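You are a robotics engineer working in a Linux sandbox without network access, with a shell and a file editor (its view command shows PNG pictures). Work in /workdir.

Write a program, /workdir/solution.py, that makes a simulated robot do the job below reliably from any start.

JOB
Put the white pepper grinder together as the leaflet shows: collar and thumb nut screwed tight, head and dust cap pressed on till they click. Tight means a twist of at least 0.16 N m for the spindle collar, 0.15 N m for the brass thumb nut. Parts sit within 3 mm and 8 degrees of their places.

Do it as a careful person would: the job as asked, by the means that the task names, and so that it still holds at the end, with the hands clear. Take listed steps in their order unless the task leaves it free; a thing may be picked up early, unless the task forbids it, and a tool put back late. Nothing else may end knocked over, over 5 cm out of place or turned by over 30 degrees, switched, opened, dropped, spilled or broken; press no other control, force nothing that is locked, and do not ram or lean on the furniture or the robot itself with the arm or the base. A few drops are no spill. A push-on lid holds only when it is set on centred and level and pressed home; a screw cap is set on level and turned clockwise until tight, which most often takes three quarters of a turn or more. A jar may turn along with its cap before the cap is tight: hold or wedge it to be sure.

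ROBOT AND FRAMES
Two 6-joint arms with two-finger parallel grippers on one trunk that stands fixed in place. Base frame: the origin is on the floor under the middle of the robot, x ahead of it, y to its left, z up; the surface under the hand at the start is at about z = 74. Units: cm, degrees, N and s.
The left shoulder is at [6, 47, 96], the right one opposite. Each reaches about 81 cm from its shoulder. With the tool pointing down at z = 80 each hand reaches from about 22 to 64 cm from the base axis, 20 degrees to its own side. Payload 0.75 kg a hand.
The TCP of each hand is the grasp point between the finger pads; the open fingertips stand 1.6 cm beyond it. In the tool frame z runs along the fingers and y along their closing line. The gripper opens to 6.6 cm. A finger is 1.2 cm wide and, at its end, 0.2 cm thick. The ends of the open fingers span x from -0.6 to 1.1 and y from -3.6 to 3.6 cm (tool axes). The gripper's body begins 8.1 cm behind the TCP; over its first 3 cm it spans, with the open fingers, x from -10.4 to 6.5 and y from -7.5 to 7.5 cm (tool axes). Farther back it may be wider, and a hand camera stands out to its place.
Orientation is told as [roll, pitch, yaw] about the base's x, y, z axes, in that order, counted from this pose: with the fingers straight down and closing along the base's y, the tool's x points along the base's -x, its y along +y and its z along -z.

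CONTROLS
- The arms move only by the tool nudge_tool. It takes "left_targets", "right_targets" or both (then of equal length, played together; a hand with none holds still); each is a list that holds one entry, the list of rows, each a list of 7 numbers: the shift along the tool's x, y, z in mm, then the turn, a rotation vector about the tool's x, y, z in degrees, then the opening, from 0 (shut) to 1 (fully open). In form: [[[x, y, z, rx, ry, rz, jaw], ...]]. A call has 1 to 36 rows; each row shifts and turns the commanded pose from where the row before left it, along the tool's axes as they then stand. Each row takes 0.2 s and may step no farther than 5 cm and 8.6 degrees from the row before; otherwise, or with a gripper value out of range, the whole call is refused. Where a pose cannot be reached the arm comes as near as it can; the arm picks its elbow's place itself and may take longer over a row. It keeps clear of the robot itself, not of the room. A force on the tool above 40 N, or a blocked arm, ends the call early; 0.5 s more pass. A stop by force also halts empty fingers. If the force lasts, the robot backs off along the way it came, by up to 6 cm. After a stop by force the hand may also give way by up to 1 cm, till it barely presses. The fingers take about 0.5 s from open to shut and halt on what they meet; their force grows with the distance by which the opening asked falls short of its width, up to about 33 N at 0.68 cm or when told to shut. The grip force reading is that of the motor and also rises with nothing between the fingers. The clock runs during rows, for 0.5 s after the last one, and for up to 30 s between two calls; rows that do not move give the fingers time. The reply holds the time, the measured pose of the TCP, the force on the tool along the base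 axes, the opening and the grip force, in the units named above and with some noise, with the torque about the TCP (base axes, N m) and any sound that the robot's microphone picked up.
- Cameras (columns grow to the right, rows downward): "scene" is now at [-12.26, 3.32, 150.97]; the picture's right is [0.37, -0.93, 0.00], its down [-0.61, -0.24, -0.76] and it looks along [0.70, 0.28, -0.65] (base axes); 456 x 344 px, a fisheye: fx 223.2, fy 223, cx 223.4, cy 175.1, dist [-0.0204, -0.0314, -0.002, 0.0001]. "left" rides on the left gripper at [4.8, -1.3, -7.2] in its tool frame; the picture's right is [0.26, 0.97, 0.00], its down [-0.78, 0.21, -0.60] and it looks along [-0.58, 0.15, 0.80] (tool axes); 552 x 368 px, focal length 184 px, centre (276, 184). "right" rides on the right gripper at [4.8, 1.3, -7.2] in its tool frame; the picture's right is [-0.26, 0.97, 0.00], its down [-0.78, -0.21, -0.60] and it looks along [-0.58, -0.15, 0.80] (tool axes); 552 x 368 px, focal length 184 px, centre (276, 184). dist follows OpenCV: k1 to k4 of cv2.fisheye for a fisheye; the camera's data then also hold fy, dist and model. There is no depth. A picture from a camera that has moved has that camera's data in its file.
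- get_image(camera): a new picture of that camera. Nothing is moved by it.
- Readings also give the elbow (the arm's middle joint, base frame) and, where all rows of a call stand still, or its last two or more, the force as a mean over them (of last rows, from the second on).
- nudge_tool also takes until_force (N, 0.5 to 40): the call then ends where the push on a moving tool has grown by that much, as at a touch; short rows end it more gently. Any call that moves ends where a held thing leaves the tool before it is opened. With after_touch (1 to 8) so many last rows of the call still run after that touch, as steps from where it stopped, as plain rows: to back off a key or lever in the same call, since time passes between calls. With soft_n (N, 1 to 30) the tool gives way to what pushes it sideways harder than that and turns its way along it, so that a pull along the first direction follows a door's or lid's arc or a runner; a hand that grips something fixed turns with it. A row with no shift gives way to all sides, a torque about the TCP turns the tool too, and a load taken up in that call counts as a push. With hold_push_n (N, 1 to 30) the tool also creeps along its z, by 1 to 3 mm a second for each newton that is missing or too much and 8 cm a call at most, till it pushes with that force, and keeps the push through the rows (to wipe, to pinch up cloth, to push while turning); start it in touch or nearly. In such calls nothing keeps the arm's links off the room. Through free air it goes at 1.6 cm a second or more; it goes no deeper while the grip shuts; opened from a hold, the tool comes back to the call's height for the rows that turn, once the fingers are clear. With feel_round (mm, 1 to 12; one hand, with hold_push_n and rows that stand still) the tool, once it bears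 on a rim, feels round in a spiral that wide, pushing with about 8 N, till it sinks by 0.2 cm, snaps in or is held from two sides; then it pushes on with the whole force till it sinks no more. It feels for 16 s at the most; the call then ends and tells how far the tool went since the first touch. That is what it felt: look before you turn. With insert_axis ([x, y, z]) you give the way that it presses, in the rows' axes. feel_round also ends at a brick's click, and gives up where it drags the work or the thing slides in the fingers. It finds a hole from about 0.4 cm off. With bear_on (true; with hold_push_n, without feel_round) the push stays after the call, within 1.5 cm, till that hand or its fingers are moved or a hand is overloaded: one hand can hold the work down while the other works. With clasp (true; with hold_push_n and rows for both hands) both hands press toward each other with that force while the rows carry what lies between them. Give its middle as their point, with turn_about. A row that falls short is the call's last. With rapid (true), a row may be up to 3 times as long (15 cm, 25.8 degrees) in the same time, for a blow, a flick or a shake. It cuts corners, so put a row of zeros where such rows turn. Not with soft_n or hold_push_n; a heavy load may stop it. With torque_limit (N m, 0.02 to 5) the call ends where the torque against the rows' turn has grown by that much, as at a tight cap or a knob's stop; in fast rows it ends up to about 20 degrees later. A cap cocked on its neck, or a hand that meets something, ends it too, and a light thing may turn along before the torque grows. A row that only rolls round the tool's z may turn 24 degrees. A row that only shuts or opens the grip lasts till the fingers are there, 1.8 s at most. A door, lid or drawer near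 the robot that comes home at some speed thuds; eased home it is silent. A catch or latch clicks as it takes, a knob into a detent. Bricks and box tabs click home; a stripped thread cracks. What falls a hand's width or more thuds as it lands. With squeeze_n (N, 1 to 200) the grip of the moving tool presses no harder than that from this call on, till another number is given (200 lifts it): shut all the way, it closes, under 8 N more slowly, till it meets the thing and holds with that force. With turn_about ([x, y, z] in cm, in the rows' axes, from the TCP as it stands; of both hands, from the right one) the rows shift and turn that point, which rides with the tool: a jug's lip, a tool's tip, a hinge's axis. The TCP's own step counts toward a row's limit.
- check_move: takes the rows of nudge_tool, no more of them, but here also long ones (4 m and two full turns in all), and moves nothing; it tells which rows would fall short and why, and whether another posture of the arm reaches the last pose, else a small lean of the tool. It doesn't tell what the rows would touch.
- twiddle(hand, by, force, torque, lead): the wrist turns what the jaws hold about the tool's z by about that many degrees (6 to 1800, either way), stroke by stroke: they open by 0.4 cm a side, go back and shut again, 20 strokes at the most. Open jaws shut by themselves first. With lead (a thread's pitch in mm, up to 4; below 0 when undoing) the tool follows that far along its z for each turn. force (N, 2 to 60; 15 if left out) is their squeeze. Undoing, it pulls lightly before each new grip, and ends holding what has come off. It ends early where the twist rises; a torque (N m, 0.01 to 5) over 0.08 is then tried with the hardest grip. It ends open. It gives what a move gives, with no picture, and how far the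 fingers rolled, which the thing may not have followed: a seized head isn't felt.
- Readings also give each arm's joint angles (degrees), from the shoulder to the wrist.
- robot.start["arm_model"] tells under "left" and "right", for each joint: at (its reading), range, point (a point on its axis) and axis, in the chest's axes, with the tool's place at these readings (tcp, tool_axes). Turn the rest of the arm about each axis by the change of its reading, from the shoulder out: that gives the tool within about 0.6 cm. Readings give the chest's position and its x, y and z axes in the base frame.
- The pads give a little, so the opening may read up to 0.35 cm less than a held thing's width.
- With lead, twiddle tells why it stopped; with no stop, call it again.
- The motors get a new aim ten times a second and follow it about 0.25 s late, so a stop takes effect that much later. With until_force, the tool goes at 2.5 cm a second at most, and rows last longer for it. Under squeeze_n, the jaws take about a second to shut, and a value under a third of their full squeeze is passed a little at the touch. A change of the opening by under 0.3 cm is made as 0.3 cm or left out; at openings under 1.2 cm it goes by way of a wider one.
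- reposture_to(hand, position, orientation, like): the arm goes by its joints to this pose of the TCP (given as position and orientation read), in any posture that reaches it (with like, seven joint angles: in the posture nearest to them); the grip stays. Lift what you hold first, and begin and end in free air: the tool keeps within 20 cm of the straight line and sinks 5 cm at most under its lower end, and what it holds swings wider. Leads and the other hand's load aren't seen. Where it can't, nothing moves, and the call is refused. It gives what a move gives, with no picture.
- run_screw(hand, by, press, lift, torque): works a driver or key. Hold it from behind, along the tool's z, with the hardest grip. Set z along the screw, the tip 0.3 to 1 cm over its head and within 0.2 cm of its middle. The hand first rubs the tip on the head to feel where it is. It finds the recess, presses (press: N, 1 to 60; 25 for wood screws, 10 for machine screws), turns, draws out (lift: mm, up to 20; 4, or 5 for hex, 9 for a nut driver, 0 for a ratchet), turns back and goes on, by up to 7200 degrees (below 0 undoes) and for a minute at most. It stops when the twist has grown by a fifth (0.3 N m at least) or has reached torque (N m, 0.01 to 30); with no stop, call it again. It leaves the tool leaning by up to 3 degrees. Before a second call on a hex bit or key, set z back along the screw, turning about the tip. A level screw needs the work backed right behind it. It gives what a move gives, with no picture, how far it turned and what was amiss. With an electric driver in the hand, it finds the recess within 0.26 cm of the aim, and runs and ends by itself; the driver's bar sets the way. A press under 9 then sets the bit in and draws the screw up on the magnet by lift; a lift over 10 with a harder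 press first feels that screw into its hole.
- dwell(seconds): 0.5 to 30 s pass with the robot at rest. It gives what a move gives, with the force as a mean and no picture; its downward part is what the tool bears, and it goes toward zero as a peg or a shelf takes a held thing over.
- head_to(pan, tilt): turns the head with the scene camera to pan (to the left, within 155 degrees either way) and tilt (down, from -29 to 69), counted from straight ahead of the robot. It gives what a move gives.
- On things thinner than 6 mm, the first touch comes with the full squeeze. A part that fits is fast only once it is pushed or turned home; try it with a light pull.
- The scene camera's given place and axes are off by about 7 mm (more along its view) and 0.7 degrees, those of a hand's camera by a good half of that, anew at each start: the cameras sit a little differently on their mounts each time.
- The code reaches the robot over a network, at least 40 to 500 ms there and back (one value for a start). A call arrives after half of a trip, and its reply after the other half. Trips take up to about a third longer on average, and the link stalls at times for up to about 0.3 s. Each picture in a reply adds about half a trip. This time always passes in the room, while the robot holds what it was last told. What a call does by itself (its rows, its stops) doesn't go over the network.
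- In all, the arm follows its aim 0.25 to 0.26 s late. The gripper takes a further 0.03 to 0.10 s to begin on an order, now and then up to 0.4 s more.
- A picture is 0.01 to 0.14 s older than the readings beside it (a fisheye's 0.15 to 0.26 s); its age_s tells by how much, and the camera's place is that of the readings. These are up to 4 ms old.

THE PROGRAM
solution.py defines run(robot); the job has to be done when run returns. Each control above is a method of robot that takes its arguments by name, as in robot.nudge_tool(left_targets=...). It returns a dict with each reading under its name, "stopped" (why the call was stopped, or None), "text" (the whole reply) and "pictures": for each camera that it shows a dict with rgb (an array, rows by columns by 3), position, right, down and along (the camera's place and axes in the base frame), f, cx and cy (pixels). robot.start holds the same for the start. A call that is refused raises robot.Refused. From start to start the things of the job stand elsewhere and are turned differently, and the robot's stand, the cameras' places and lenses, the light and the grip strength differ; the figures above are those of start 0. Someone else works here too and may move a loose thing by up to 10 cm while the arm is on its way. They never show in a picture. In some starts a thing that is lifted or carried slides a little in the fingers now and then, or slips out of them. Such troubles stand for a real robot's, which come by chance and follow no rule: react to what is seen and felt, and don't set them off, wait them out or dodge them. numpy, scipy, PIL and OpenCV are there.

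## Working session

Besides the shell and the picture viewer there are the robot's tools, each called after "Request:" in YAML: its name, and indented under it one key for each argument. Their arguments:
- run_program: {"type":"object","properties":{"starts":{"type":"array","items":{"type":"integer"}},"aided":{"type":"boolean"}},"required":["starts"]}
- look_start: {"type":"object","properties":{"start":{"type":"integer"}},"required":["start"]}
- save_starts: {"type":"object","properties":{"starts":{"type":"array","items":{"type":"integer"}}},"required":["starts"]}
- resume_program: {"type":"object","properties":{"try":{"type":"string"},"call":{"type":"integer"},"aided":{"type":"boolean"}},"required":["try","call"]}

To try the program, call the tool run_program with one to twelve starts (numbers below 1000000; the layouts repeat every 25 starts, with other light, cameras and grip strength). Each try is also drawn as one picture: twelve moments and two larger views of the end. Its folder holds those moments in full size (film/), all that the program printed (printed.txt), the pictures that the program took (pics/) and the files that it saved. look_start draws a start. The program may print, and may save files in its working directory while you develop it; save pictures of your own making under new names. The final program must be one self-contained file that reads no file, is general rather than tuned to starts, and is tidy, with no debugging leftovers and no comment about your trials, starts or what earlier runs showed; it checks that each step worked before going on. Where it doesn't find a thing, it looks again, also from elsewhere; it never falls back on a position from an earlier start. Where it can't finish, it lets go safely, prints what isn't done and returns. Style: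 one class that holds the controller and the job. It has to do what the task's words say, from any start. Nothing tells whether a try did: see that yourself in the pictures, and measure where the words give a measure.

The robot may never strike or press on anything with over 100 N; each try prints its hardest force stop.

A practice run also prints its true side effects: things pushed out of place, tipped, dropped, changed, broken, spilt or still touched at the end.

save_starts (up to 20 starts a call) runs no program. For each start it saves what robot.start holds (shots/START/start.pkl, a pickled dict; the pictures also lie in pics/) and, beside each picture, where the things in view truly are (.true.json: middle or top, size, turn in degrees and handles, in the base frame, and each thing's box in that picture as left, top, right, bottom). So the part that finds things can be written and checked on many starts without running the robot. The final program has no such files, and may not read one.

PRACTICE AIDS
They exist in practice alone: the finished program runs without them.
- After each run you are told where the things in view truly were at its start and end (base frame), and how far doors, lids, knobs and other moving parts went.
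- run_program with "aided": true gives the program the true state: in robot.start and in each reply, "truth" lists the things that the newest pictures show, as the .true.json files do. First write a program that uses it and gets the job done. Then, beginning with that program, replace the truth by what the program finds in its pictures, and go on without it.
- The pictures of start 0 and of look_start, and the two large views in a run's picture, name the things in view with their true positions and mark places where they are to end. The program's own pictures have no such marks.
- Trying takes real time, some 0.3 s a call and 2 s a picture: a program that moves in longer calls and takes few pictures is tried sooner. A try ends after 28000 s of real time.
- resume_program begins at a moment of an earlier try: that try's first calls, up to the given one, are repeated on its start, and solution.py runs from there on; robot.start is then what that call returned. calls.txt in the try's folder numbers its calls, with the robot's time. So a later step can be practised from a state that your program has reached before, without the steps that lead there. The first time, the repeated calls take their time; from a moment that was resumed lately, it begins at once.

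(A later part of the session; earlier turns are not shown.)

```bash
cd /workdir; cat dev/p3.py
```

```text
    def look(self, hand, seek=()):
        """Takes a picture and updates the parts in it; tells for each that should show whether it did.

        The parts to seek are searched for all over the picture if they are not at their places.
        """
        view = self.picture(hand)
        eye = self.camera(hand)[0][:3, 3]
        distance = {name: np.linalg.norm(self.pose(name)[:3, 3] - eye) for name in self.known()}
        found = {}
        for name in sorted(distance, key=lambda name: (name in ("jar", "spring"), distance[name])):
            fit = distance[name] < 36 and self.measure(view, name)
            if fit:
                merit = fit["quality"] - 0.008 * fit["surprise"]
                found[name] = merit > LEAST_QUALITY.get(name, 0.33) and fit["surprise"] < 25
                if found[name]:
                    self.absorb(*fit["update"])
        if seek:
            self.map_rims(view)
        for name in seek:
            if not found.get(name):
                found[name] = self.discover(view, name)
        return found

    def discover(self, view, name):
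        score, pose = self.spot(view, name)
        if score < LEAST_SCORE.get(name, 0.27):
            return False
        self.assume(name, pose, [0.15, 0.15, 0.02, 0.1, 0.1, 0])
        fit = self.measure(view, name, spread=[0.15, 0.15, 0.02, 0.1, 0.1, 0])
        self.loosen(name, [3, 3, 0, 0, 0, 0])
        if fit:
            self.absorb(*fit["update"])
        return True

    def overview(self, hand, place):
        """Brings a hand's camera over a place on the table."""
        yaw = self.heading(hand, place)
        self.opening[hand] = FULL_OPENING
        for back in (7, 11, 16, 22):
            tool = leaning(np.r_[place[:2], 93] - back * turn([0, 0, yaw])[:, 0], yaw, 18)
            if self.posture(hand, tool) is not None:
                return self.swing(hand, tool)

    def search(self, *names):
        """Looks for parts from one place after another, first where they were last."""
        places = [self.pose(name)[:2, 3] for name in names if name in self.parent]
        places += [np.array([x, y * side], float) for x, y in SEARCH_PLACES for side in (1, -1)]
        for place in places:
            missing = [name for name in SEARCH_ORDER if name not in self.known() and name not in self.done[1:]]
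            if not set(names) & set(missing):
                return
            hand = "left" if place[1] > 0 else "right"
            hand = OTHER[hand] if self.held(hand) else hand
            self.park(OTHER[hand])
            self.rise(hand)
            self.overview(hand, place)
            self.look(hand, seek=missing)

    def find(self, name):
        self.search(name)
        if name not in self.known():
            raise Trouble(f"the {name} is nowhere to be seen")

    # --------------------------------------------------------------- handling

    def grip_frame(self, name, yaw, lean, foot=None, tips=None):
        """Tool frame that holds a part which stands upright with its foot at this point."""
        _, height, behind = GRIPS[name]
        foot = self.pose(name)[:3, 3] if foot is None else foot
        height = (tips or height) + behind * np.cos(lean * RAD) + 0.5 * np.sin(lean * RAD)
        return leaning(foot + [0, 0, height], yaw, lean) @ frame([-PAD_MIDDLE, 0, behind - FINGERTIP])

    def surface(self, names):
        """Points on the surfaces of parts."""
        return np.vstack([np.zeros((0, 3))] + [carry(self.pose(name), circle(radius, height, 12))
                                               for name in names for radius, height in SHAPES[name]["outline"]])

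    def obstacles(self, name):
        """Points on everything that stands about, apart from a part and what it bears."""
        others = [other for other in self.known()
                  if name not in (other, self.root(other)) and self.parent[self.root(other)] is None]
        rims = PLAN[self.rims][::2]
        return np.vstack([self.surface(others), np.c_[rims, np.full(len(rims), TRAY_RIM)], ROBOT_FRONT])

    def clearance(self, tool, opening, points, fingers=True):
        """Least distance from the hand to the points, and from its body to the level of the trays' rims."""
        boxes = np.array(BODY_BOXES, float)
        lowest = tool[2, 3] + np.minimum(boxes[:, 0] * tool[2, :3], boxes[:, 1] * tool[2, :3]).sum(1).min()
        if fingers:
            finger = np.array(FINGER_BOXES) + [0, opening / 2, 0]
            boxes = np.vstack([boxes, finger, finger * [1, -1, 1]])
        outside = np.abs(carry(inverse(tool), points)[:, None] - boxes.mean(1)) - np.abs(boxes[:, 1] - boxes[:, 0]) / 2
        distance = np.linalg.norm(outside.clip(0), axis=2) + outside.max(2).clip(None, 0)
        return min(distance.min(), lowest - TRAY_RIM)

    def posture(self, hand, tool):
        """Joint angles for a tool frame with the forearm unrolled, if the arm need not stretch out for it."""
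        heading = self.heading(hand, tool[:3, 3])
        radial = leaning(tool[:3, 3], heading, np.arccos(np.clip(-tool[2, 2], -1, 1)) / RAD)
        joints = np.array([-heading * SIDE[hand], 25, 85, 0, 45, 0])
        for pose in (radial, tool):
            solved = self.solve(hand, pose, joints)
            joints = joints if solved is None else solved
        return solved if solved is not None and solved[2] > 36 and abs(solved[3]) < 100 else None

    def swing(self, hand, tool):
        """Moves by the joints to a tool frame, so that the wrist may pass its straight position."""
        goal = self.posture(hand, tool)
        if goal is None:
            raise Trouble(f"the {hand} hand cannot reach {np.round(tool[:3, 3])}")
        pitches = self.joints[hand][4], goal[4]
        if min(pitches) < 10 and max(pitches) > -10:
            self.reposture(hand, self.chain(hand, goal - self.play[hand][0])[0], goal)
        for step in (3.0, 1.5, 1.0):
            way = np.abs((goal - self.joints[hand]) * [1.3, 1.3, 1, 0.5, 0.5, 0.5]).max()
            if not self.follow(hand, np.linspace(self.joints[hand], goal, int(way / step) + 2)[1:]):
                return
        raise Trouble(f"the {hand} arm is blocked")

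    def rise(self, hand):
        """Draws a hand up out of whatever stands on the table."""
        tool = self.tool(hand)
        if tool[2, 3] < 85:
            self.move(hand, shifted(tool, [0, 0, 86 - tool[2, 3]]), step=1.2)

    def is_at(self, hand, tool):
        miss = inverse(self.tool(hand)) @ tool
        return np.linalg.norm(miss[:3, 3]) < 2 and np.linalg.norm(turn_vector(miss[:3, :3])) < 8

    def park(self, hand):
        tool = leaning([40, 19 * SIDE[hand], 93], -30 * SIDE[hand], 15)
        if not self.is_at(hand, tool):
            self.rise(hand)
            self.swing(hand, tool)

    def choose_grip(self, hand, name):
        """Heading and lean at which the open hand reaches a part with most room."""
        obstacles = self.obstacles(name)
        own = self.surface([part for part in self.known() if name in (part, self.root(part))])
        options = []
        for rank, lean in enumerate(JAR_LEANS if name == "jar" else LEANS):
            for swing in range(-90, 91, 15):
                yaw = self.heading(hand, self.pose(name)[:3, 3]) + swing
                tool = self.grip_frame(name, yaw, lean)
                way = [self.before_grip(name, tool, distance) for distance in (0, 2, 4, 7, 10)]
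                room = min(self.clearance(pose, self.opening[hand], obstacles) for pose in way)
                room = min(room, self.clearance(tool, self.opening[hand], own, fingers=False) + 0.5)
                cost = abs(swing) / 60 + 0.2 * rank - 2 * min(room, 1.2) - 6 * min(room, 0.3)
                options.append((cost, room, swing, yaw, lean, way))
        for _, room, swing, yaw, lean, way in sorted(options, key=lambda option: option[0]):
            postures = [self.posture(hand, pose) if room > -0.35 else None for pose in (way[0], way[-1])]
            if all(joints is not None and (swing == 0 or abs(joints[4]) > 24) for joints in postures):
                return yaw, lean
        raise Trouble(f"the {hand} hand has no way to take the {name}")

    def before_grip(self, name, tool, distance):
        """The jar is approached along the fingers and from above, all else from straight above."""
        return shifted(tool, distance * (unit([0, 0, 0.3] - tool[:3, 2]) if name == "jar" else np.array([0, 0, 1])))

    def hold(self, hand, name):
        """Ties a part that has just been gripped to the tool, centred between the fingers."""
        tool, part = self.tool(hand), self.pose(name)
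        axis = unit(part[:3, 2] - tool[:3, 1] * (part[:3, 2] @ tool[:3, 1]))
        height = (tool[:3, 3] - part[:3, 3]) @ part[:3, 2]
        gripped = carry(part, [0, 0, height])
        gripped -= tool[:3, 1] * ((gripped - tool[:3, 3]) @ tool[:3, 1])
        axes = np.c_[np.cross(tool[:3, 1], axis), tool[:3, 1], axis]
        self.assume(name, frame(gripped - height * axis, axes), [0.15, 0.05, 0.15, 1.0, 3.0, 0], hand)

    def grips(self, hand, name):
        return abs(self.reading[hand + "_grip_width"] - GRIPS[name][0] + 0.2) < 0.45

    def lose(self, name, place):
        self.assume(name, frame([*place[:2], TABLE]), [3, 3, 0, 0, 0, 0])
        self.lost.add(name)

    def check_grip(self, hand):
        name = self.held(hand)
        if name and self.reading[hand + "_grip_width"] < GRIPS[name][0] - 0.75:
            if name != "jar" and np.hypot(*self.in_stack(name)[:2]) < 2:
                self.rest_on_stack(name)
            else:
                self.lose(name, self.pose(name)[:3, 3])
            raise Trouble(f"the {name} has slipped out of the hand")

    def open_for(self, name):
        return min(FULL_OPENING, GRIPS[name][0] + 1.6)

    def take(self, hand, name):
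        """Closes in on a part, seeing on the way that it is still there, and grips it."""
        self.opening[hand] = self.open_for(name)
        for _ in range(3):
            yaw, lean = self.choose_grip(hand, name)
            above = self.before_grip(name, self.grip_frame(name, yaw, lean), 10)
            if self.is_at(hand, above):
                break
            self.swing(hand, above)
            if not self.look(hand, seek=[] if self.parent[name] else [name]).get(name):
                return False
        else:
            return False
        for distance, step, within in ((6, 1.5, None), (2.8, 1.0, 0.4), (0, 0.4, 0.15)):
            self.move(hand, self.before_grip(name, self.grip_frame(name, yaw, lean), distance), step, within)
            if not self.look(hand).get(name, True) and distance:
                return False
        self.set_opening(hand, 0)
        if not self.grips(hand, name):
            self.set_opening(hand, self.open_for(name))
            return False
        self.hold(hand, name)
        return True

    def hand_for(self, name):
        """The hand that holds a part, else the nearer one that is free."""
        if self.parent[name] in HANDS:
            return self.parent[name]
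        hand = "left" if self.pose(name)[1, 3] > 0 else "right"
        return OTHER[hand] if self.held(hand) else hand

    def fetch(self, name):
        """Gets a part into a hand, looking for it anew whenever it is not where it was."""
        for _ in range(4):
            self.find(name)
            hand = self.hand_for(name)
            if self.held(hand) == name:
                return hand
            apart = {each: np.linalg.norm((self.pose(name) - self.tool(each))[:2, 3]) for each in HANDS}
            if name == "jar" or apart[OTHER[hand]] < 24:
                self.park(OTHER[hand])
            if apart[hand] > 20 or self.tool(hand)[2, 2] > -0.6:
                self.park(hand)
            if self.take(hand, name):
                return hand
            self.lost.add(name)
            self.move(hand, self.before_grip(name, self.tool(hand), 5), step=1.0)
        raise Trouble(f"the {name} cannot be picked up")

    def upright(self, hand, name, foot, yaw=None):
        """Pose and offset with which move() sets a held part upright at this foot point."""
        offset = inverse(self.tool(hand)) @ self.pose(name)
        if yaw is None:
            across = self.tool(hand)[:3, 1]
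            yaw = np.arctan2(-across[0], across[1]) / RAD
        across = offset[:3, :3].T @ [0, 1, 0]
        offset = offset @ frame(axes=turn([0, 0, np.arctan2(-across[0], across[1]) / RAD]))
        return frame(foot, turn([0, 0, yaw])), offset

    def bring(self, hand, name, foot, yaw=None, step=1.5, within=None):
        pose, offset = self.upright(hand, name, foot, yaw)
        self.move(hand, pose, step, within, offset)

    def transport(self, hand, name, goal):
        """Carries a part to over a place, as low as the things on the way allow."""
        start, yaw = self.pose(name)[:3, 3], self.heading(hand, goal)
        pose, offset = self.upright(hand, name, start)
        first = np.arctan2(pose[1, 0], pose[0, 0]) / RAD
        if name == "jar":
            yaw += first - self.heading(hand, start)
        obstacles = self.obstacles(name)
        for height in np.arange(TABLE + 1.6 if name == "jar" else TRAY_RIM + 1.3, 93, 1.0):
            feet = np.linspace([*start[:2], height], [*goal[:2], height], 12)
            room = min(self.clearance(frame(foot, turn([0, 0, angle])) @ inverse(offset), GRIPS[name][0], obstacles)
                       for foot, angle in zip(feet[1:], np.linspace(first, yaw, 12)[1:]))
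            tall = obstacles[obstacles[:, 2] > height - 1.1]
            near = np.linalg.norm(tall[:, None, :2] - feet[1:, :2], axis=2) < SHAPES[name]["patch"][0] + 1.5
            if room > 1 and not near.any():
                break
        self.bring(hand, name, feet[0], step=0.6, within=0.4)
        self.bring(hand, name, feet[-1], yaw, step=1.0)

    def lower(self, hand, name, foot):
        pose, offset = self.upright(hand, name, foot)
        return self.follow(hand, self.path(hand, pose, 0.25, offset), learn=False)

    def put_down(self, hand, name, place):
        """Stands a held part on the bare table and draws back from it."""
        self.transport(hand, name, place)
        self.loosen(name, SLIDE)
        self.look(hand)
        self.bring(hand, name, place + [0, 0, 0.8], step=0.4, within=0.25)
        self.lower(hand, name, place - [0, 0, 0.4])
        self.stand(name)
        self.press(hand, 0)
        self.set_opening(hand, self.open_for(name))
        self.look(hand)
        self.move(hand, self.before_grip(name, self.tool(hand), 9), step=0.8)

    def press(self, hand, force, joints=None):
        """Aims the joints so that the hand stays at these angles, or where it is, and presses straight down."""
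        joints = self.joints[hand] if joints is None else joints
        tool, per_joint, _ = self.calibrated(hand, joints)
        levers = -(per_joint[2] + np.cross(per_joint[3:].T, tool[:3, 3])[:, 2]) / RAD / 100
        middle, half = self.play[hand]
        aimed = joints - middle + force * levers / STIFFNESS
        aimed[1] += half[1] * np.sign(force)
        path = np.linspace(self.joints_for(hand, self.aim[hand], joints), aimed, 3)[1:]
        return self.send(hand, [self.chain(hand, joints)[0] for joints in path])

    def roll(self, hand, angle, step=7.5, **options):
        """Rolls the wrist, clockwise from above for a positive angle."""
        count = int(np.ceil(abs(angle) / step))
        start = self.aim[hand]
        return self.send(hand, [start @ frame(axes=turn([0, 0, angle * (i + 1) / count])) for i in range(count)], **options)
```

```bash
cd /workdir; cat dev/p4.py; cat dev/full.py dev/res.py
```

```text
    # -------------------------------------------------------------- the stack

    def on_axis(self, height):
        return carry(self.pose("jar"), [0, 0, height])

    def in_stack(self, name):
        """Where a part's foot is in the jar's frame."""
        return carry(inverse(self.pose("jar")), self.pose(name)[:3, 3])

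    def rest_on_stack(self, name):
        self.assume(name, self.pose("jar") @ frame([0, 0, HEIGHTS[name][0]]), [0.08, 0.08, 0.2, 2.5, 2.5, 0], "jar")

    def sees_stack(self, hand):
        return any(seen for name, seen in self.look(hand).items() if self.root(name) == "jar")

    def side_frame(self, hand, height, lean, back):
        """Tool frame that points at the jar's axis from the side."""
        yaw = -75 * SIDE[hand]
        return leaning(self.on_axis(height) - back * turn([0, 0, yaw])[:, 0], yaw, lean)

    def watch(self, hand):
        """Stations a hand so that its camera sees the stack from the side."""
        tool = self.side_frame(hand, 12.5, 60, 10)
        if not self.is_at(hand, tool):
            self.opening[hand] = FULL_OPENING
            self.park(hand)
            self.swing(hand, tool)
        for spread in (0.4, 1.0):
            if self.sees_stack(hand):
                return
            self.stand("jar", spread)
        if not self.sees_stack(hand):
            self.lost.add("jar")
            raise Trouble("the jar is not where it was")

    def place_jar(self):
        """Has the jar stand where both hands can work on it."""
        if "jar" in self.known() and not self.parent["jar"] and np.linalg.norm(self.on_axis(0) - WORK_SPOT) < 2.2:
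            return
        hand = self.fetch("jar")
        self.put_down(hand, "jar", WORK_SPOT)
        standing = self.sees_stack(hand)
        self.park(hand)
        if not standing:
            self.lost.add("jar")
            raise Trouble("the jar is not seen standing")

    def see_held(self, hand, name):
        """Looks at a held part from both sides, allowing for more and more of a slide in the fingers."""
        for slide in (0.15, 1, 2.5):
            self.loosen(name, slide * SLIDE)
            if any([self.look(each).get(name) for each in (hand, OTHER[hand])]):
                return

    def align(self, hand, name, height):
        """Holds a part on the stack's axis at a height."""
        for _ in range(4):
            self.bring(hand, name, self.on_axis(height), step=0.5, within=0.08)
            self.see_held(hand, name)
            if np.hypot(*self.in_stack(name)[:2]) < 0.09:
                return

    def sink(self, hand, name, height):
        """Lowers a part along the stack's axis; tells whether it got to the height."""
        self.lower(hand, name, self.on_axis(height - 0.15))
        if self.in_stack(name)[2] > height + 0.35:
            self.lower(hand, name, self.on_axis(height - 0.35))
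            self.see_held(hand, name)
        return self.in_stack(name)[2] < height + 0.4

    def slide_on(self, hand, name):
        """Leads a part past the edges of the stack to where it rests; tells whether it got there."""
        rest = HEIGHTS[name][0]
        for entry in ENTRIES[name]:
            self.align(hand, name, entry + 0.45)
            if entry - rest > 1.5 and not self.sink(hand, name, entry - 0.7):
                return False
        return self.sink(hand, name, rest)

    def set_on(self, hand, name):
        """Carries a held part over the stack, sets it on and lets go."""
        above = ENTRIES[name][0] + 1.8
        if np.hypot(*self.in_stack(name)[:2]) > 3:
            beside = self.on_axis(above) + [8, 11 * SIDE[hand], 0]
            self.transport(hand, name, beside)
            self.watch(OTHER[hand])
            self.bring(hand, name, beside)
            self.loosen(name, SLIDE)
            self.look(hand)
        for _ in range(3):
            self.bring(hand, name, self.on_axis(above), self.heading(hand, self.on_axis(0)), step=1.0)
            self.watch(OTHER[hand])
            self.loosen(name, SLIDE)
            self.see_held(hand, name)
            if self.slide_on(hand, name):
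                break
            self.bring(hand, name, self.on_axis(above - 1.2), step=0.4)
            self.stand("jar")
        else:
            raise Trouble(f"the {name} does not go on")
        self.press(hand, 0)
        self.rest_on_stack(name)
        self.set_opening(hand, self.open_for(name))
        self.stand("jar")
        self.draw_up(hand)

    def take_off(self, hand, name):
        """Lifts a part that sits badly off the stack, while the other hand holds the jar down."""
        self.hold_jar(OTHER[hand])
        if not self.take(hand, name):
            raise Trouble(f"the {name} cannot be taken off again")
        self.bring(hand, name, self.on_axis(ENTRIES[name][0] + 1.8), step=0.4)
        self.free_jar(OTHER[hand])

    def draw_up(self, hand):
        """Lifts the open fingers straight up, clear of the stack."""
        tool = self.tool(hand)
        self.move(hand, shifted(tool, [0, 0, max(0, self.on_axis(SPINDLE_TOP + 4.2)[2] - tool[2, 3])]), step=0.7)

    def sits(self, hand, name, lowest, highest):
        """Looks whether a part on the stack stands straight, with its foot between these heights."""
        slack, tilt = SLACK.get(name, (0.3, 5))
        for spread in ([0, 0, 0.1, 0, 0, 0], [0, 0, 0.4, 0, 0, 0], [0.1, 0.1, 0.8, 3, 3, 0], [0.3, 0.3, 1.5, 8, 8, 0]):
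            self.loosen(name, spread)
            if any([self.look(each).get(name) for each in (hand, OTHER[hand])]):
                straight = self.pose(name)[2, 2] > np.cos(tilt * RAD)
                return straight and lowest - slack < self.in_stack(name)[2] < highest + slack
        self.lose(name, self.on_axis(0) + [5, 5 * SIDE[hand], 0])
        raise Trouble(f"the {name} is not on the grinder")

    def clicked(self):
        return any("snap" in sound or "click" in sound for sound in self.sounds)

    def push_home(self, hand, name):
        """Presses on a part's top with the fingertips, harder and harder, until it clicks."""
        def fingertips(gap):
            height = self.in_stack(name)[2] + np.max(SHAPES[name]["outline"], axis=0)[1] + gap
            tcp = self.on_axis(height + FINGERTIP)
            return leaning(tcp, self.heading(hand, tcp), 0) @ frame([-PAD_MIDDLE, 0, 0])

        self.opening[hand] = SNAP_FITS[name]
        self.move(hand, fingertips(1.3), step=1.0)
        self.look(hand)
        self.move(hand, fingertips(0.35), step=0.3, within=0.12)
        joints = self.path(hand, fingertips(0), 1, np.eye(4))[-1]
        for force in range(4, 30, 3):
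            if self.press(hand, force, joints) or self.clicked():
                break
        self.press(hand, 0)
        self.stand("jar")
        self.draw_up(hand)
        self.loosen(name, [0.05, 0.05, 0.4, 2, 2, 0])

    # --------------------------------------------------------------- screwing

    def hold_jar(self, hand):
        self.watch(hand)
        for back, rise, step in ((8, 2, 1.5), (4.4, 0.8, 0.7)):
            self.move(hand, self.side_frame(hand, 6.3 + rise, 85, back), step)
            self.look(hand)
        self.move(hand, self.side_frame(hand, 6.4, 85, 0.9), step=0.4, within=0.2)
        self.set_opening(hand, 0)
        if not self.grips(hand, "jar"):
            raise Trouble("the jar cannot be held")
        self.press(hand, 4)

    def free_jar(self, hand):
        self.press(hand, 0)
        self.set_opening(hand, FULL_OPENING)
        self.stand("jar")
        self.move(hand, shifted(self.tool(hand) @ frame([0, 0, -7]), [0, 0, 1.5]), step=0.7)
        self.move(hand, self.side_frame(hand, 12.5, 60, 10), step=1.5)

    def screwing_frame(self, hand, name, rise, offset):
        """Upright tool frame round a part, at the heading that the hand has."""
        across = self.tool(hand)[:3, 1]
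        tcp = self.pose(name)[:3, 3] + [0, 0, GRIPS[name][1] + FINGERTIP + rise]
        return leaning(tcp, np.arctan2(-across[0], across[1]) / RAD, 0) @ frame([-offset, 0, 0])

    def twist(self, hand):
        return self.reading[hand + "_torque"][2]

    def tighten(self, hand, name, idle, room):
        """Turns on in small steps till the twist is firm; gives the highest twist that two steps in a row had."""
        twists, peak = [0], 0
        for count in range(min(16, int(room / 3))):
            self.roll(hand, 3)
            if not self.grips(hand, name):
                break
            twists.append(self.twist(hand) - idle)
            peak = max(peak, min(twists[-2:]))
            if peak > FIRM_TWIST or (count > 4 and max(twists[-4:]) < 0.06):
                break
        return peak

    def screw(self, hand, name):
        """Screws a part down stroke by stroke while the other hand holds the jar."""
        stroke, most = THREADS[name]
        first = 160 if hand == "left" else 160 - stroke
        self.hold_jar(OTHER[hand])
        self.opening[hand] = self.open_for(name)
        self.move(hand, self.screwing_frame(hand, name, 1.6, 0.1), step=1.0)
        turned, idle, peaks = 0, [0.05], []
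        while not peaks or (peaks[-1] < FIRM_TWIST and sum(peak > LEAST_TWIST for peak in peaks) < 3):
            if turned > most or len(peaks) > 12:
                raise Trouble(f"the {name} does not get tight")
            self.roll(hand, SIDE[hand] * (self.joints[hand][5] - first))
            self.loosen("jar", [0.1, 0.1, 0.02, 0.1, 0.1, 0])
            self.loosen(name, [0, 0, 0.1, 0, 0, 0])
            self.look(hand)
            seating = bool(peaks) and peaks[-1] > 0.08
            self.move(hand, self.screwing_frame(hand, name, 0, PAD_MIDDLE if seating else 0.15), step=0.4, within=0.12)
            self.press(hand, 0)
            self.set_opening(hand, 0)
            if self.grips(hand, name):
                self.press(hand, 3)
                if seating or self.roll(hand, stroke, step=6, torque_limit=0.12) or self.twist(hand) > np.median(idle) + 0.1:
                    room = stroke + 12 - abs(self.joints[hand][5] - first)
                    peaks.append(self.tighten(hand, name, np.median(idle), room))
                else:
                    idle.append(self.twist(hand))
            turned += max(30, abs(self.joints[hand][5] - first))
            self.press(hand, 0)
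            self.set_opening(hand, self.open_for(name))
        self.loosen(name, [0, 0, 0.15, 0, 0, 0])
        self.draw_up(hand)
        self.free_jar(OTHER[hand])

    # ---------------------------------------------------------------- the job

    def survey(self):
        """Calibrates both hand cameras and looks for all parts."""
        for hand in HANDS:
            self.sync(hand)
        for hand in HANDS:
            self.overview(hand, np.array([55, 24 * SIDE[hand]]))
            self.calibrate_mount(self.picture(hand))
        self.search(*SHAPES)

    def mount(self, name):
        """Gets a part to rest on the stack, and a hand to stand over it; gives that hand."""
        self.find(name)
        hand = self.hand_for(name)
        if self.parent[name] == "jar":
            self.watch(OTHER[hand])
            self.swing(hand, self.grip_frame(name, self.heading(hand, self.on_axis(0)), 20, self.on_axis(SPINDLE_TOP + 3)))
        else:
            self.watch(OTHER[hand])
            hand = self.fetch(name)
            self.sounds.clear()
            self.set_on(hand, name)
        rest, home = HEIGHTS[name]
        if not self.sits(hand, name, home, rest):
            self.take_off(hand, name)
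            self.set_on(hand, name)
            if not self.sits(hand, name, home, rest):
                raise Trouble(f"the {name} does not sit straight")
        return hand

    def fit(self, name):
        """One step of the leaflet."""
        self.place_jar()
        if name == "jar":
            return
        hand, home = self.mount(name), HEIGHTS[name][1]
        if name in THREADS:
            self.screw(hand, name)
        elif name in SNAP_FITS and not self.clicked():
            self.push_home(hand, name)
            if not self.clicked():
                self.take_off(hand, name)
                raise Trouble(f"the {name} has not clicked")
        if (name in THREADS or name in SNAP_FITS) and not self.sits(hand, name, home, home):
            raise Trouble(f"the {name} is not home")
        self.park(hand)

    def clear_hand(self, hand):
        """Draws a hand back from the stack and lets go of it; a part that is being carried is kept."""
        tool = self.tool(hand)
        near = "jar" in self.parent and np.linalg.norm((tool[:3, 3] - self.on_axis(0))[:2]) < 7
        self.sync(hand)
        if not self.held(hand):
            self.set_opening(hand, FULL_OPENING)
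        if near and not self.held(hand) and tool[2, 2] > -0.4:
            self.free_jar(hand)
        elif near and self.held(hand) != "jar":
            self.draw_up(hand)
        if not self.held(hand):
            self.park(hand)

    def let_go(self, hand):
        """Stands whatever a hand still holds on the table, and parks the hand."""
        name = self.held(hand)
        if name:
            self.put_down(hand, name, WORK_SPOT if name == "jar" else WORK_SPOT + [7, 12 * SIDE[hand], 0])
        self.park(hand)

    def attempt(self, step, *arguments):
        """Runs a step; tells whether it worked."""
        try:
            step(*arguments)
        except (Trouble, self.robot.Refused) as trouble:
            print(trouble)
            return False
        return True

    def persist(self, step, *arguments):
        """Tries a step several times, with the hands cleared in between; tells whether it worked."""
        for _ in range(5):
            if self.attempt(step, *arguments):
                return True
            for hand in sorted(HANDS, key=lambda hand: self.tool(hand)[2, 2]):
                self.attempt(self.clear_hand, hand)
        return False

    def assemble(self):
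        if self.persist(self.survey):
            for name in SHAPES:
                if not self.persist(self.fit, name):
                    break
                self.done.append(name)
        for hand in HANDS:
            self.persist(self.let_go, hand)
        missing = [name for name in SHAPES if name not in self.done]
        print("Not done: " + ", ".join(missing) if missing else "The grinder is assembled.")
def run(robot):
    r = Logged(robot); g = Dev(r)
    try: g.assemble()
    finally:
        r.log=[(n,k,{a:b for a,b in o.items() if a!='pictures'} if i>40 else o) for i,(n,k,o) in enumerate(r.log)]; r.save()
        print(*getattr(g,'notes',[]),'grip',max(o.get('left_grip_force',0) for _,_,o in r.log))
def run(robot):
    r = Logged(robot); g = Dev.restore(r,CK)
    try:
        for n in SHAPES:
            if n not in g.done:
                assert g.persist(g.fit,n); g.done.append(n)
    finally:
        r.log=[(n,k,{a:b for a,b in o.items() if a!='pictures'}) for i,(n,k,o) in enumerate(r.log)]; r.save()
        print(*getattr(g,'notes',[]),'grip',max(o.get('left_grip_force',0) for _,_,o in r.log))
```

```bash
cd /workdir; grep -n "=== FIT cone" runs/030_start129/trace.txt | head; awk '/=== FIT cone/{f=1} f' runs/030_start129/trace.txt | head -70 | cut -c1-220
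```

```text
94:c193 === FIT cone
123:c248 === FIT cone
135:c278 === FIT cone
147:c306 === FIT cone
161:c336 === FIT cone
c193 === FIT cone
c194 look right v48 collar 0.47/1 spring 0.57/1 jar 0.38/1
c194 grip ('left', 'cone') [-23.44  20.  ]
c196 look left v49 cone 0.79/1 ring 0.75/0
c196 grip ('left', 'cone') [-23.46  20.  ]
c198 look left v50 cone 0.75/0 ring 0.74/0
c200 look left v51 cone 0.60/0 ring 0.63/0
c202 look left v52 cone 0.64/1 ring 0.65/0
c203 take left cone True 1.92 29.3 [59.06 23.87 74.4 ] (array([59.2, 23.8, 74.4]), 0)
c207 look right v53 collar 0.41/0 spring 0.33/2 jar 0.46/0
c209 look left v54 cone 0.56/0 collar 0.54/1 ring 0.78/0 spring 0.49/2
c211 look right v55 collar 0.43/2 spring 0.43/0 jar 0.42/0
c212 look left v56 cone 0.66/0 collar 0.57/1 spring 0.56/1
c213 look right v57 collar 0.43/2 spring 0.46/0 jar 0.45/1
c218 look left v58 cone 0.56/0 collar 0.57/1 spring 0.47/1 !jar 0.05/0
c219 look right v59 collar 0.42/1 spring 0.57/0 jar 0.49/0
c219 aligned cone [-0.07 -0.03 15.47] (array([-0.1, -0.1, 15.4]), 1, 'jar', array([33.1,  0.8, 74. ]), 0)
c220 lower cone to 14.14 [-0.11 -0.04 14.36] [0.6, -3.0, 5.1]
c221 lower cone to 12.22 [ 0.01 -0.13 12.55] [0.0, -1.0, 8.0]
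c225 look left v60 !cone 0.33/5 collar 0.48/0 !jar 0.09/0
c226 look right v61 cone 0.52/17 collar 0.42/1 jar 0.40/1
c226 sits cone False (12.38, 12.38) [ 0.07 -0.02 11.52] tilt 1 (array([ 0. ,  0. , 12.5]), 0, 'jar', array([33.1,  0.8, 74. ]), 0)
c227 look right v62 cone 0.56/0 collar 0.42/1 jar 0.43/1
c229 look right v63 collar 0.42/2 !cone 0.27/5 jar 0.34/2
c231 look right v64 collar 0.53/6 !cone 0.31/3 jar 0.49/4
c234 grip ('left', 'cone') [-59.63  20.  ]
c236 look left v65 !cone 0.32/3 collar 0.50/3
c236 take left cone False 3.82 0.0 [33.17  0.63 85.49] (array([33.3,  0.8, 86.4]), 0)
c236 TROUBLE in fit ('cone',)
c248 === FIT cone
c251 look right v66 !cone 0.26/2 collar 0.47/1 jar 0.34/1
c253 look left v67 !cone 0.28/1 collar 0.52/1 !jar 0.05/0
c254 look right v68 cone 0.42/1 collar 0.43/1 jar 0.40/1
c254 sits cone False (12.38, 12.38) [ 0.1  -0.03 11.5 ] tilt 1 (array([ 0. , -0.1, 12.5]), 0, 'jar', array([33.3,  0.9, 74. ]), 0)
c255 look right v69 cone 0.37/0 collar 0.43/0 jar 0.37/1
c257 look right v70 collar 0.46/2 cone 0.39/4 jar 0.33/1
c259 look right v71 collar 0.50/2 cone 0.36/1 jar 0.53/4
c264 grip ('left', 'cone') [-59.55  20.  ]
c266 look left v72 !cone 0.26/1 collar 0.50/2
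c266 take left cone False 3.8 0.1 [33.27  0.61 85.52] (array([33.3,  0.9, 86.5]), 0)
c266 TROUBLE in fit ('cone',)
c278 === FIT cone
c281 look right v73 !cone 0.27/3 collar 0.49/1 jar 0.43/1
c283 look left v74 !cone 0.19/1 collar 0.49/1 !jar 0.03/0
c284 look right v75 cone 0.45/1 collar 0.44/1 jar 0.47/0
c284 sits cone False (12.38, 12.38) [ 0.08 -0.07 11.52] tilt 1 (array([ 0. ,  0. , 12.5]), 0, 'jar', array([33.3,  0.9, 74. ]), 0)
c285 look right v76 cone 0.53/0 collar 0.44/1 jar 0.46/0
c287 look right v77 collar 0.45/2 !cone 0.30/5 jar 0.31/3
c289 look right v78 collar 0.54/2 !cone 0.16/0 jar 0.44/3
c292 grip ('left', 'cone') [-59.46  20.  ]
c294 look left v79 !cone 0.33/1 collar 0.49/2
c294 take left cone False 3.8 0.1 [33.33  0.67 85.49] (array([33.4,  0.9, 86.4]), 0)
c294 TROUBLE in fit ('cone',)
c306 === FIT cone
c309 look right v80 cone 0.42/1 collar 0.44/14 jar 0.33/3
c311 look left v81 !cone 0.18/3 collar 0.51/1
c312 look right v82 !cone 0.32/1 collar 0.48/6 jar 0.32/1
c313 look left v83 !cone 0.22/1 collar 0.54/0
c314 look right v84 cone 0.39/0 collar 0.40/2 jar 0.34/1
c314 sits cone False (12.38, 12.38) [ 0.12 -0.1  11.5 ] tilt 1 (array([-0.1, -0.1, 12.5]), 0, 'jar', array([33.4,  1. , 74. ]), 0)
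c315 look right v85 cone 0.35/0 collar 0.43/2 jar 0.41/1
c317 look right v86 collar 0.45/2 cone 0.37/2 jar 0.38/3
c319 look right v87 collar 0.54/2 !cone 0.28/0 jar 0.39/2
c322 grip ('left', 'cone') [-59.42  20.  ]
c324 look left v88 !cone 0.29/4 collar 0.47/3
c324 take left cone False 3.8 0.0 [33.41  0.6  85.52] (array([33.4,  1. , 86.4]), 0)
c324 TROUBLE in fit ('cone',)
c336 === FIT cone
c339 look right v89 cone 0.40/2 collar 0.46/7 jar 0.39/2
c341 look left v90 !cone 0.17/1 collar 0.51/1
```

```bash
cd /workdir; awk '/=== FIT nut/{f=1} f' runs/030_start130/trace.txt | head -70 | cut -c1-220
```

```text
c337 === FIT nut
c338 look left v104 head 0.64/0 collar 0.61/0 jar 0.39/1
c338 grip ('right', 'nut') [ 3.03 20.  ]
c340 look right v105 nut 0.62/0 cap 0.77/1
c340 grip ('right', 'nut') [ 3.05 20.  ]
c342 look right v106 nut 0.73/1 cap 0.73/1
c344 look right v107 nut 0.64/1 cap 0.71/2
c349 look right v108 nut 0.50/1 cap 0.60/1
c350 take right nut True 2.3 33.4 [ 58.51 -29.77  74.4 ] (array([ 58. , -30.3,  74.5]), 0)
c352 EVENT nudge_tool ['right_targets'] ['stopped in row 22 (right hand): the held thing left the tool; the commanded pose is now the measured one'] [0.2, 0.1, -1.3] [-4.7, -2.6, -0.3]
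c352 TROUBLE in fit ('nut',)
c360 === FIT nut
c362 spot nut 0.40 [ 40.67 -13.19  74.  ] (array([ 40. , -13.7,  74. ]), 180)
c362 look right v109 cone 0.79/1 head 0.55/3 collar 0.51/0 jar 0.43/2 nut 0.56/0
c365 look left v110 head 0.64/1 collar 0.68/1 jar 0.37/2
c365 grip ('right', 'nut') [44.31 20.  ]
c367 look right v111 nut 0.36/1 head 0.47/0 collar 0.46/0 cap 0.72/1 jar 0.32/1
c367 grip ('right', 'nut') [44.3 20. ]
c369 look right v112 nut 0.37/2 cap 0.53/1 jar 0.31/1
c371 look right v113 !nut 0.28/2 jar 0.32/0
c371 take right nut False 4.0 0.0 [ 40.68 -13.19  74.01] (array([ 40. , -13.7,  74. ]), 180)
c377 spot nut 0.33 [ 40.69 -13.26  74.  ] (array([ 40. , -13.7,  74. ]), 180)
c377 look right v114 head 0.61/0 collar 0.56/0 jar 0.50/3 nut 0.50/0
c377 grip ('right', 'nut') [44.22 20.  ]
c379 look right v115 nut 0.39/1 head 0.38/0 collar 0.49/0 cap 0.73/1 jar 0.34/1
c379 grip ('right', 'nut') [44.26 20.  ]
c381 look right v116 nut 0.36/2 cap 0.60/1 jar 0.32/1
c383 look right v117 !nut 0.31/2 jar 0.23/0
c383 take right nut False 4.0 0.1 [ 40.7  -13.21  74.01] (array([ 40. , -13.7,  74. ]), 180)
c387 spot nut 0.33 [ 40.71 -13.26  74.  ] (array([ 40. , -13.7,  74. ]), 180)
c387 look right v118 head 0.60/0 collar 0.54/0 jar 0.45/2 nut 0.50/0
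c387 grip ('right', 'nut') [44.21 20.  ]
c389 look right v119 nut 0.36/1 head 0.44/0 collar 0.48/0 cap 0.74/1 jar 0.35/1
c389 grip ('right', 'nut') [44.27 20.  ]
c391 look right v120 nut 0.37/2 cap 0.60/1 jar 0.34/1
c393 look right v121 !nut 0.29/1 jar 0.29/0
c393 take right nut False 4.0 0.1 [ 40.7  -13.2   74.01] (array([ 40. , -13.7,  74. ]), 180)
c397 spot nut 0.32 [ 40.67 -13.23  74.  ] (array([ 40. , -13.7,  74. ]), 180)
c397 look right v122 head 0.67/0 collar 0.56/0 jar 0.39/2 nut 0.52/0
c397 grip ('right', 'nut') [44.26 20.  ]
c399 look right v123 nut 0.36/0 head 0.45/0 collar 0.45/0 cap 0.74/1 jar 0.37/1
c399 grip ('right', 'nut') [44.28 20.  ]
c401 look right v124 nut 0.39/1 cap 0.57/1 jar 0.26/2
c403 look right v125 !nut 0.30/1 jar 0.28/0
c403 take right nut False 4.0 0.1 [ 40.69 -13.21  74.01] (array([ 40. , -13.7,  74. ]), 180)
c404 TROUBLE in fit ('nut',)
c410 === FIT nut
c412 spot nut 0.34 [ 40.69 -13.27  74.  ] (array([ 40. , -13.7,  74. ]), 180)
c412 look right v126 head 0.58/0 collar 0.59/0 jar 0.49/2 nut 0.52/0
c415 look left v127 head 0.66/1 collar 0.62/0 jar 0.40/2
c415 grip ('right', 'nut') [44.22 20.  ]
c417 look right v128 nut 0.39/0 head 0.42/0 collar 0.47/0 cap 0.74/1 jar 0.30/1
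c417 grip ('right', 'nut') [44.26 20.  ]
c419 look right v129 nut 0.36/1 cap 0.55/1 jar 0.32/0
c421 look right v130 !nut 0.27/2 jar 0.20/0
c421 take right nut False 4.0 0.1 [ 40.69 -13.22  74.01] (array([ 40. , -13.7,  74. ]), 180)
c427 spot nut 0.33 [ 40.68 -13.26  74.  ] (array([ 40. , -13.7,  74. ]), 180)
c427 look right v131 head 0.63/0 collar 0.57/0 jar 0.51/1 nut 0.51/0
c427 grip ('right', 'nut') [44.23 20.  ]
c429 look right v132 nut 0.39/0 !head 0.31/0 collar 0.49/0 cap 0.75/1 jar 0.39/1
c429 grip ('right', 'nut') [44.27 20.  ]
c431 look right v133 nut 0.38/1 cap 0.56/1 jar 0.31/1
c433 look right v134 !nut 0.30/1 jar 0.18/0
c433 take right nut False 4.0 0.0 [ 40.69 -13.22  74.01] (array([ 40. , -13.7,  74. ]), 180)
c437 spot nut 0.31 [ 40.69 -13.27  74.  ] (array([ 40. , -13.7,  74. ]), 180)
c437 look right v135 head 0.62/0 collar 0.59/0 jar 0.48/2 nut 0.48/0
c437 grip ('right', 'nut') [44.22 20.  ]
c439 look right v136 nut 0.40/1 head 0.47/0 collar 0.48/0 cap 0.71/1 jar 0.38/1
c439 grip ('right', 'nut') [44.27 20.  ]
c441 look right v137 nut 0.38/2 cap 0.65/1 jar 0.25/0
```

```bash
cd /workdir; head -60 runs/030_start131/trace.txt | cut -c1-220; cat dev/jl.py; cat dev/vm.py; cat dev/ld.py
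```

```text
c9 spot head 0.00 False (array([ 51.8, -13.6,  74.4]), 0)
c9 spot nut 0.01 [55.26  0.1  74.  ] (array([ 56.5, -21.7,  74.4]), 0)
c9 spot collar 0.37 [52.1  27.28 74.4 ] (array([51.5, 27.7, 74.4]), 0)
c9 spot jar 0.44 [49.54  8.46 74.  ] (array([49.6,  8.9, 74. ]), 0)
c9 spot ring 0.56 [59.08 26.96 74.4 ] (array([59.4, 27. , 74.4]), 0)
c9 spot cone 0.56 [59.48 35.52 74.4 ] (array([60.1, 35.5, 74.4]), 0)
c9 spot cap 0.02 [74.69 17.17 74.  ] (array([ 60.2, -12.8,  74.4]), 0)
c9 spot spring 0.34 [51.6  35.93 74.4 ] (array([52.2, 36.1, 74.4]), 0)
c9 look left v0 collar 0.44/2 jar 0.52/0 ring 0.68/0 cone 0.78/0 spring 0.42/0
c12 spot head 0.75 [ 52.26 -13.39  74.4 ] (array([ 51.8, -13.6,  74.4]), 0)
c12 spot nut 0.46 [ 56.47 -21.73  74.4 ] (array([ 56.5, -21.7,  74.4]), 0)
c12 spot cap 0.08 [50.83  3.78 74.  ] (array([ 60.2, -12.8,  74.4]), 0)
c12 look right v1 head 0.75/0 nut 0.76/0
c15 spot cap 0.20 [ 59.5  -13.06  74.4 ] (array([ 60.2, -12.8,  74.4]), 0)
c15 look left v2 ring 0.80/1 jar 0.28/1
c18 spot cap 0.48 [ 59.88 -12.8   74.4 ] (array([ 60.2, -12.8,  74.4]), 0)
c18 look right v3 head 0.66/1 nut 0.76/0 jar 0.57/1 cap 0.83/0
c18 === FIT jar
c19 grip ('left', 'jar') [-41.26  45.  ]
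c22 look left v4 ring 0.70/4 jar 0.55/1
c22 grip ('left', 'jar') [-41.08  45.  ]
c24 look left v5 head 0.57/2 jar 0.36/6
c26 look left v6 head 0.61/5 cap 0.68/1 jar 0.31/8
c28 look left v7 cap 0.44/1 jar 0.32/5
c29 take left jar True 4.84 31.5 [49.41  9.23 74.  ] (array([49.7,  9. , 74. ]), 0)
c33 look left v8 jar 0.24/1
c37 TROUBLE in fit ('jar',)
c40 === FIT jar
c43 look left v9 jar 0.23/0
c47 TROUBLE in fit ('jar',)
c50 === FIT jar
c53 look left v10 jar 0.23/0
c55 EVENT nudge_tool ['left_targets'] ['stopped in row 3 (left hand): the force on the tool passed its limit at 40 N (the readings are from after the stop); the commanded pose is now the measured one'] [1.1, 0.1, -0.4] [
c57 TROUBLE in fit ('jar',)
c60 === FIT jar
c61 EVENT nudge_tool ['left_targets'] ['stopped in row 4 (left hand): the force on the tool passed its limit at 40 N (the readings are from after the stop); the commanded pose is now the measured one'] [3.6, -4.2, 1.5] [
c64 look left v11 jar 0.23/1
c65 EVENT nudge_tool ['left_targets'] ['stopped in row 5 (left hand): the force on the tool passed its limit at 40 N (the readings are from after the stop); the commanded pose is now the measured one'] [0.1, -1.0, 1.8] [
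c66 EVENT nudge_tool ['left_targets'] ['stopped in row 5 (left hand): the force on the tool passed its limit at 40 N (the readings are from after the stop); the commanded pose is now the measured one'] [-0.5, -1.0, 0.5] 
c68 TROUBLE in fit ('jar',)
c69 EVENT reposture_to [] ['stopped (left hand): the force on the tool passed its limit at 40 N (the readings are from after the stop); the commanded pose is now the measured one'] [0.7, 0.4, 1.5] [0.3, 0.5, 0.5]
c71 === FIT jar
c72 EVENT nudge_tool ['left_targets'] ['stopped in row 4 (left hand): the force on the tool passed its limit at 40 N (the readings are from after the stop); the commanded pose is now the measured one'] [2.9, -5.0, 0.3] [
c73 EVENT nudge_tool ['left_targets'] ['stopped in row 4 (left hand): the force on the tool passed its limit at 40 N (the readings are from after the stop); the commanded pose is now the measured one'] [0.9, -0.5, 1.7] [
c74 EVENT nudge_tool ['left_targets'] ['stopped in row 4 (left hand): the force on the tool passed its limit at 41 N (the readings are from after the stop); the commanded pose is now the measured one'] [1.4, -1.1, 1.3] [
c77 look left v12 jar 0.21/1
c78 EVENT nudge_tool ['left_targets'] ['stopped in row 3 (left hand): the force on the tool passed its limit at 40 N (the readings are from after the stop); the commanded pose is now the measured one'] [-1.4, 2.5, -0.1] 
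c79 EVENT nudge_tool ['left_targets'] ['stopped in row 5 (left hand): the force on the tool passed its limit at 40 N (the readings are from after the stop); the commanded pose is now the measured one'] [-3.2, 1.4, 0.0] [
c80 EVENT nudge_tool ['left_targets'] ['stopped in row 4 (left hand): the force on the tool passed its limit at 40 N (the readings are from after the stop); the commanded pose is now the measured one'] [0.1, 0.1, 1.6] [0
c81 EVENT nudge_tool ['left_targets'] ['stopped in row 5 (left hand): the force on the tool passed its limit at 40 N (the readings are from after the stop); the commanded pose is now the measured one'] [-0.5, 0.0, 0.1] [
c81 TROUBLE in fit ('jar',)
c85 EVENT nudge_tool ['left_targets'] ['stopped in row 4 (left hand): the force on the tool passed its limit at 40 N (the readings are from after the stop); the commanded pose is now the measured one'] [3.4, -4.7, 0.1] [
c86 EVENT nudge_tool ['left_targets'] ['stopped in row 4 (left hand): the force on the tool passed its limit at 40 N (the readings are from after the stop); the commanded pose is now the measured one'] [2.0, -2.4, 1.9] [
c89 look left v13 jar 0.23/1
c90 EVENT nudge_tool ['left_targets'] ['stopped in row 4 (left hand): the force on the tool passed its limit at 40 N (the readings are from after the stop); the commanded pose is now the measured one'] [-2.1, 4.0, 0.7] [
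c91 EVENT nudge_tool ['left_targets'] ['stopped in row 6 (left hand): the force on the tool passed its limit at 40 N (the readings are from after the stop); the commanded pose is now the measured one'] [-1.3, -0.6, 0.7] 
c92 EVENT nudge_tool ['left_targets'] ['stopped in row 4 (left hand): the force on the tool passed its limit at 40 N (the readings are from after the stop); the commanded pose is now the measured one'] [-0.1, 1.0, 1.3] [
c93 EVENT nudge_tool ['left_targets'] ['stopped in row 5 (left hand): the force on the tool passed its limit at 40 N (the readings are from after the stop); the commanded pose is now the measured one'] [-0.9, -0.4, 1.4] 
c93 TROUBLE in let_go ('left',)
c97 EVENT nudge_tool ['left_targets'] ['stopped in row 4 (left hand): the force on the tool passed its limit at 40 N (the readings are from after the stop); the commanded pose is now the measured one'] [2.4, -2.8, 0.7] [
import pickle,sys,numpy as np
np.set_printoptions(precision=1,suppress=True,linewidth=200)
L=pickle.load(open('/workdir/runs/%s/log.pkl'%sys.argv[1],'rb')); h=sys.argv[2]; base=int(sys.argv[5]) if len(sys.argv)>5 else 0
for i in range(int(sys.argv[3]),int(sys.argv[4])+1):
    n,k,o=L[i-base]
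    if h+'_targets' in k: print(i,len(k[h+'_targets'][0]),np.array(o[h+'_position']),np.array(o[h+'_orientation']),'q',np.array(o[h+'_joint angles'])[[0,1,3,4,5,6]],'F',np.array(o[h+'_force']),'T',o[h+'_torque'][2],'w',o[h+'_grip_width'],o['stopped'] or '')
import cv2,sys,numpy as np
# vm.py run cols scale idx...
run,cols,sc=sys.argv[1],int(sys.argv[2]),float(sys.argv[3]); ims=[]
for i in sys.argv[4:]:
    im=cv2.imread('/workdir/runs/%s/v%03d.jpg'%(run,int(i)))[170:,150:1000]; ims.append(cv2.resize(im,None,fx=sc,fy=sc,interpolation=cv2.INTER_AREA) if sc!=1 else im)
while len(ims)%cols: ims.append(ims[0]*0)
cv2.imwrite('/tmp/m.png',np.vstack([np.hstack(ims[i:i+cols]) for i in range(0,len(ims),cols)]))
from off import *
import glob
def ck(run,part,i=0):
    fs=sorted(glob.glob('/workdir/runs/%s/ck_%s*.pkl'%(run,part)),key=lambda f:int(''.join(c for c in f.split('ck_')[1] if c.isdigit())))
    d,t=pickle.load(open(fs[i],'rb')); g=GrinderAssembly.__new__(GrinderAssembly); g.__dict__.update(d); g.truth=t; g.file=fs[i]; return g
```

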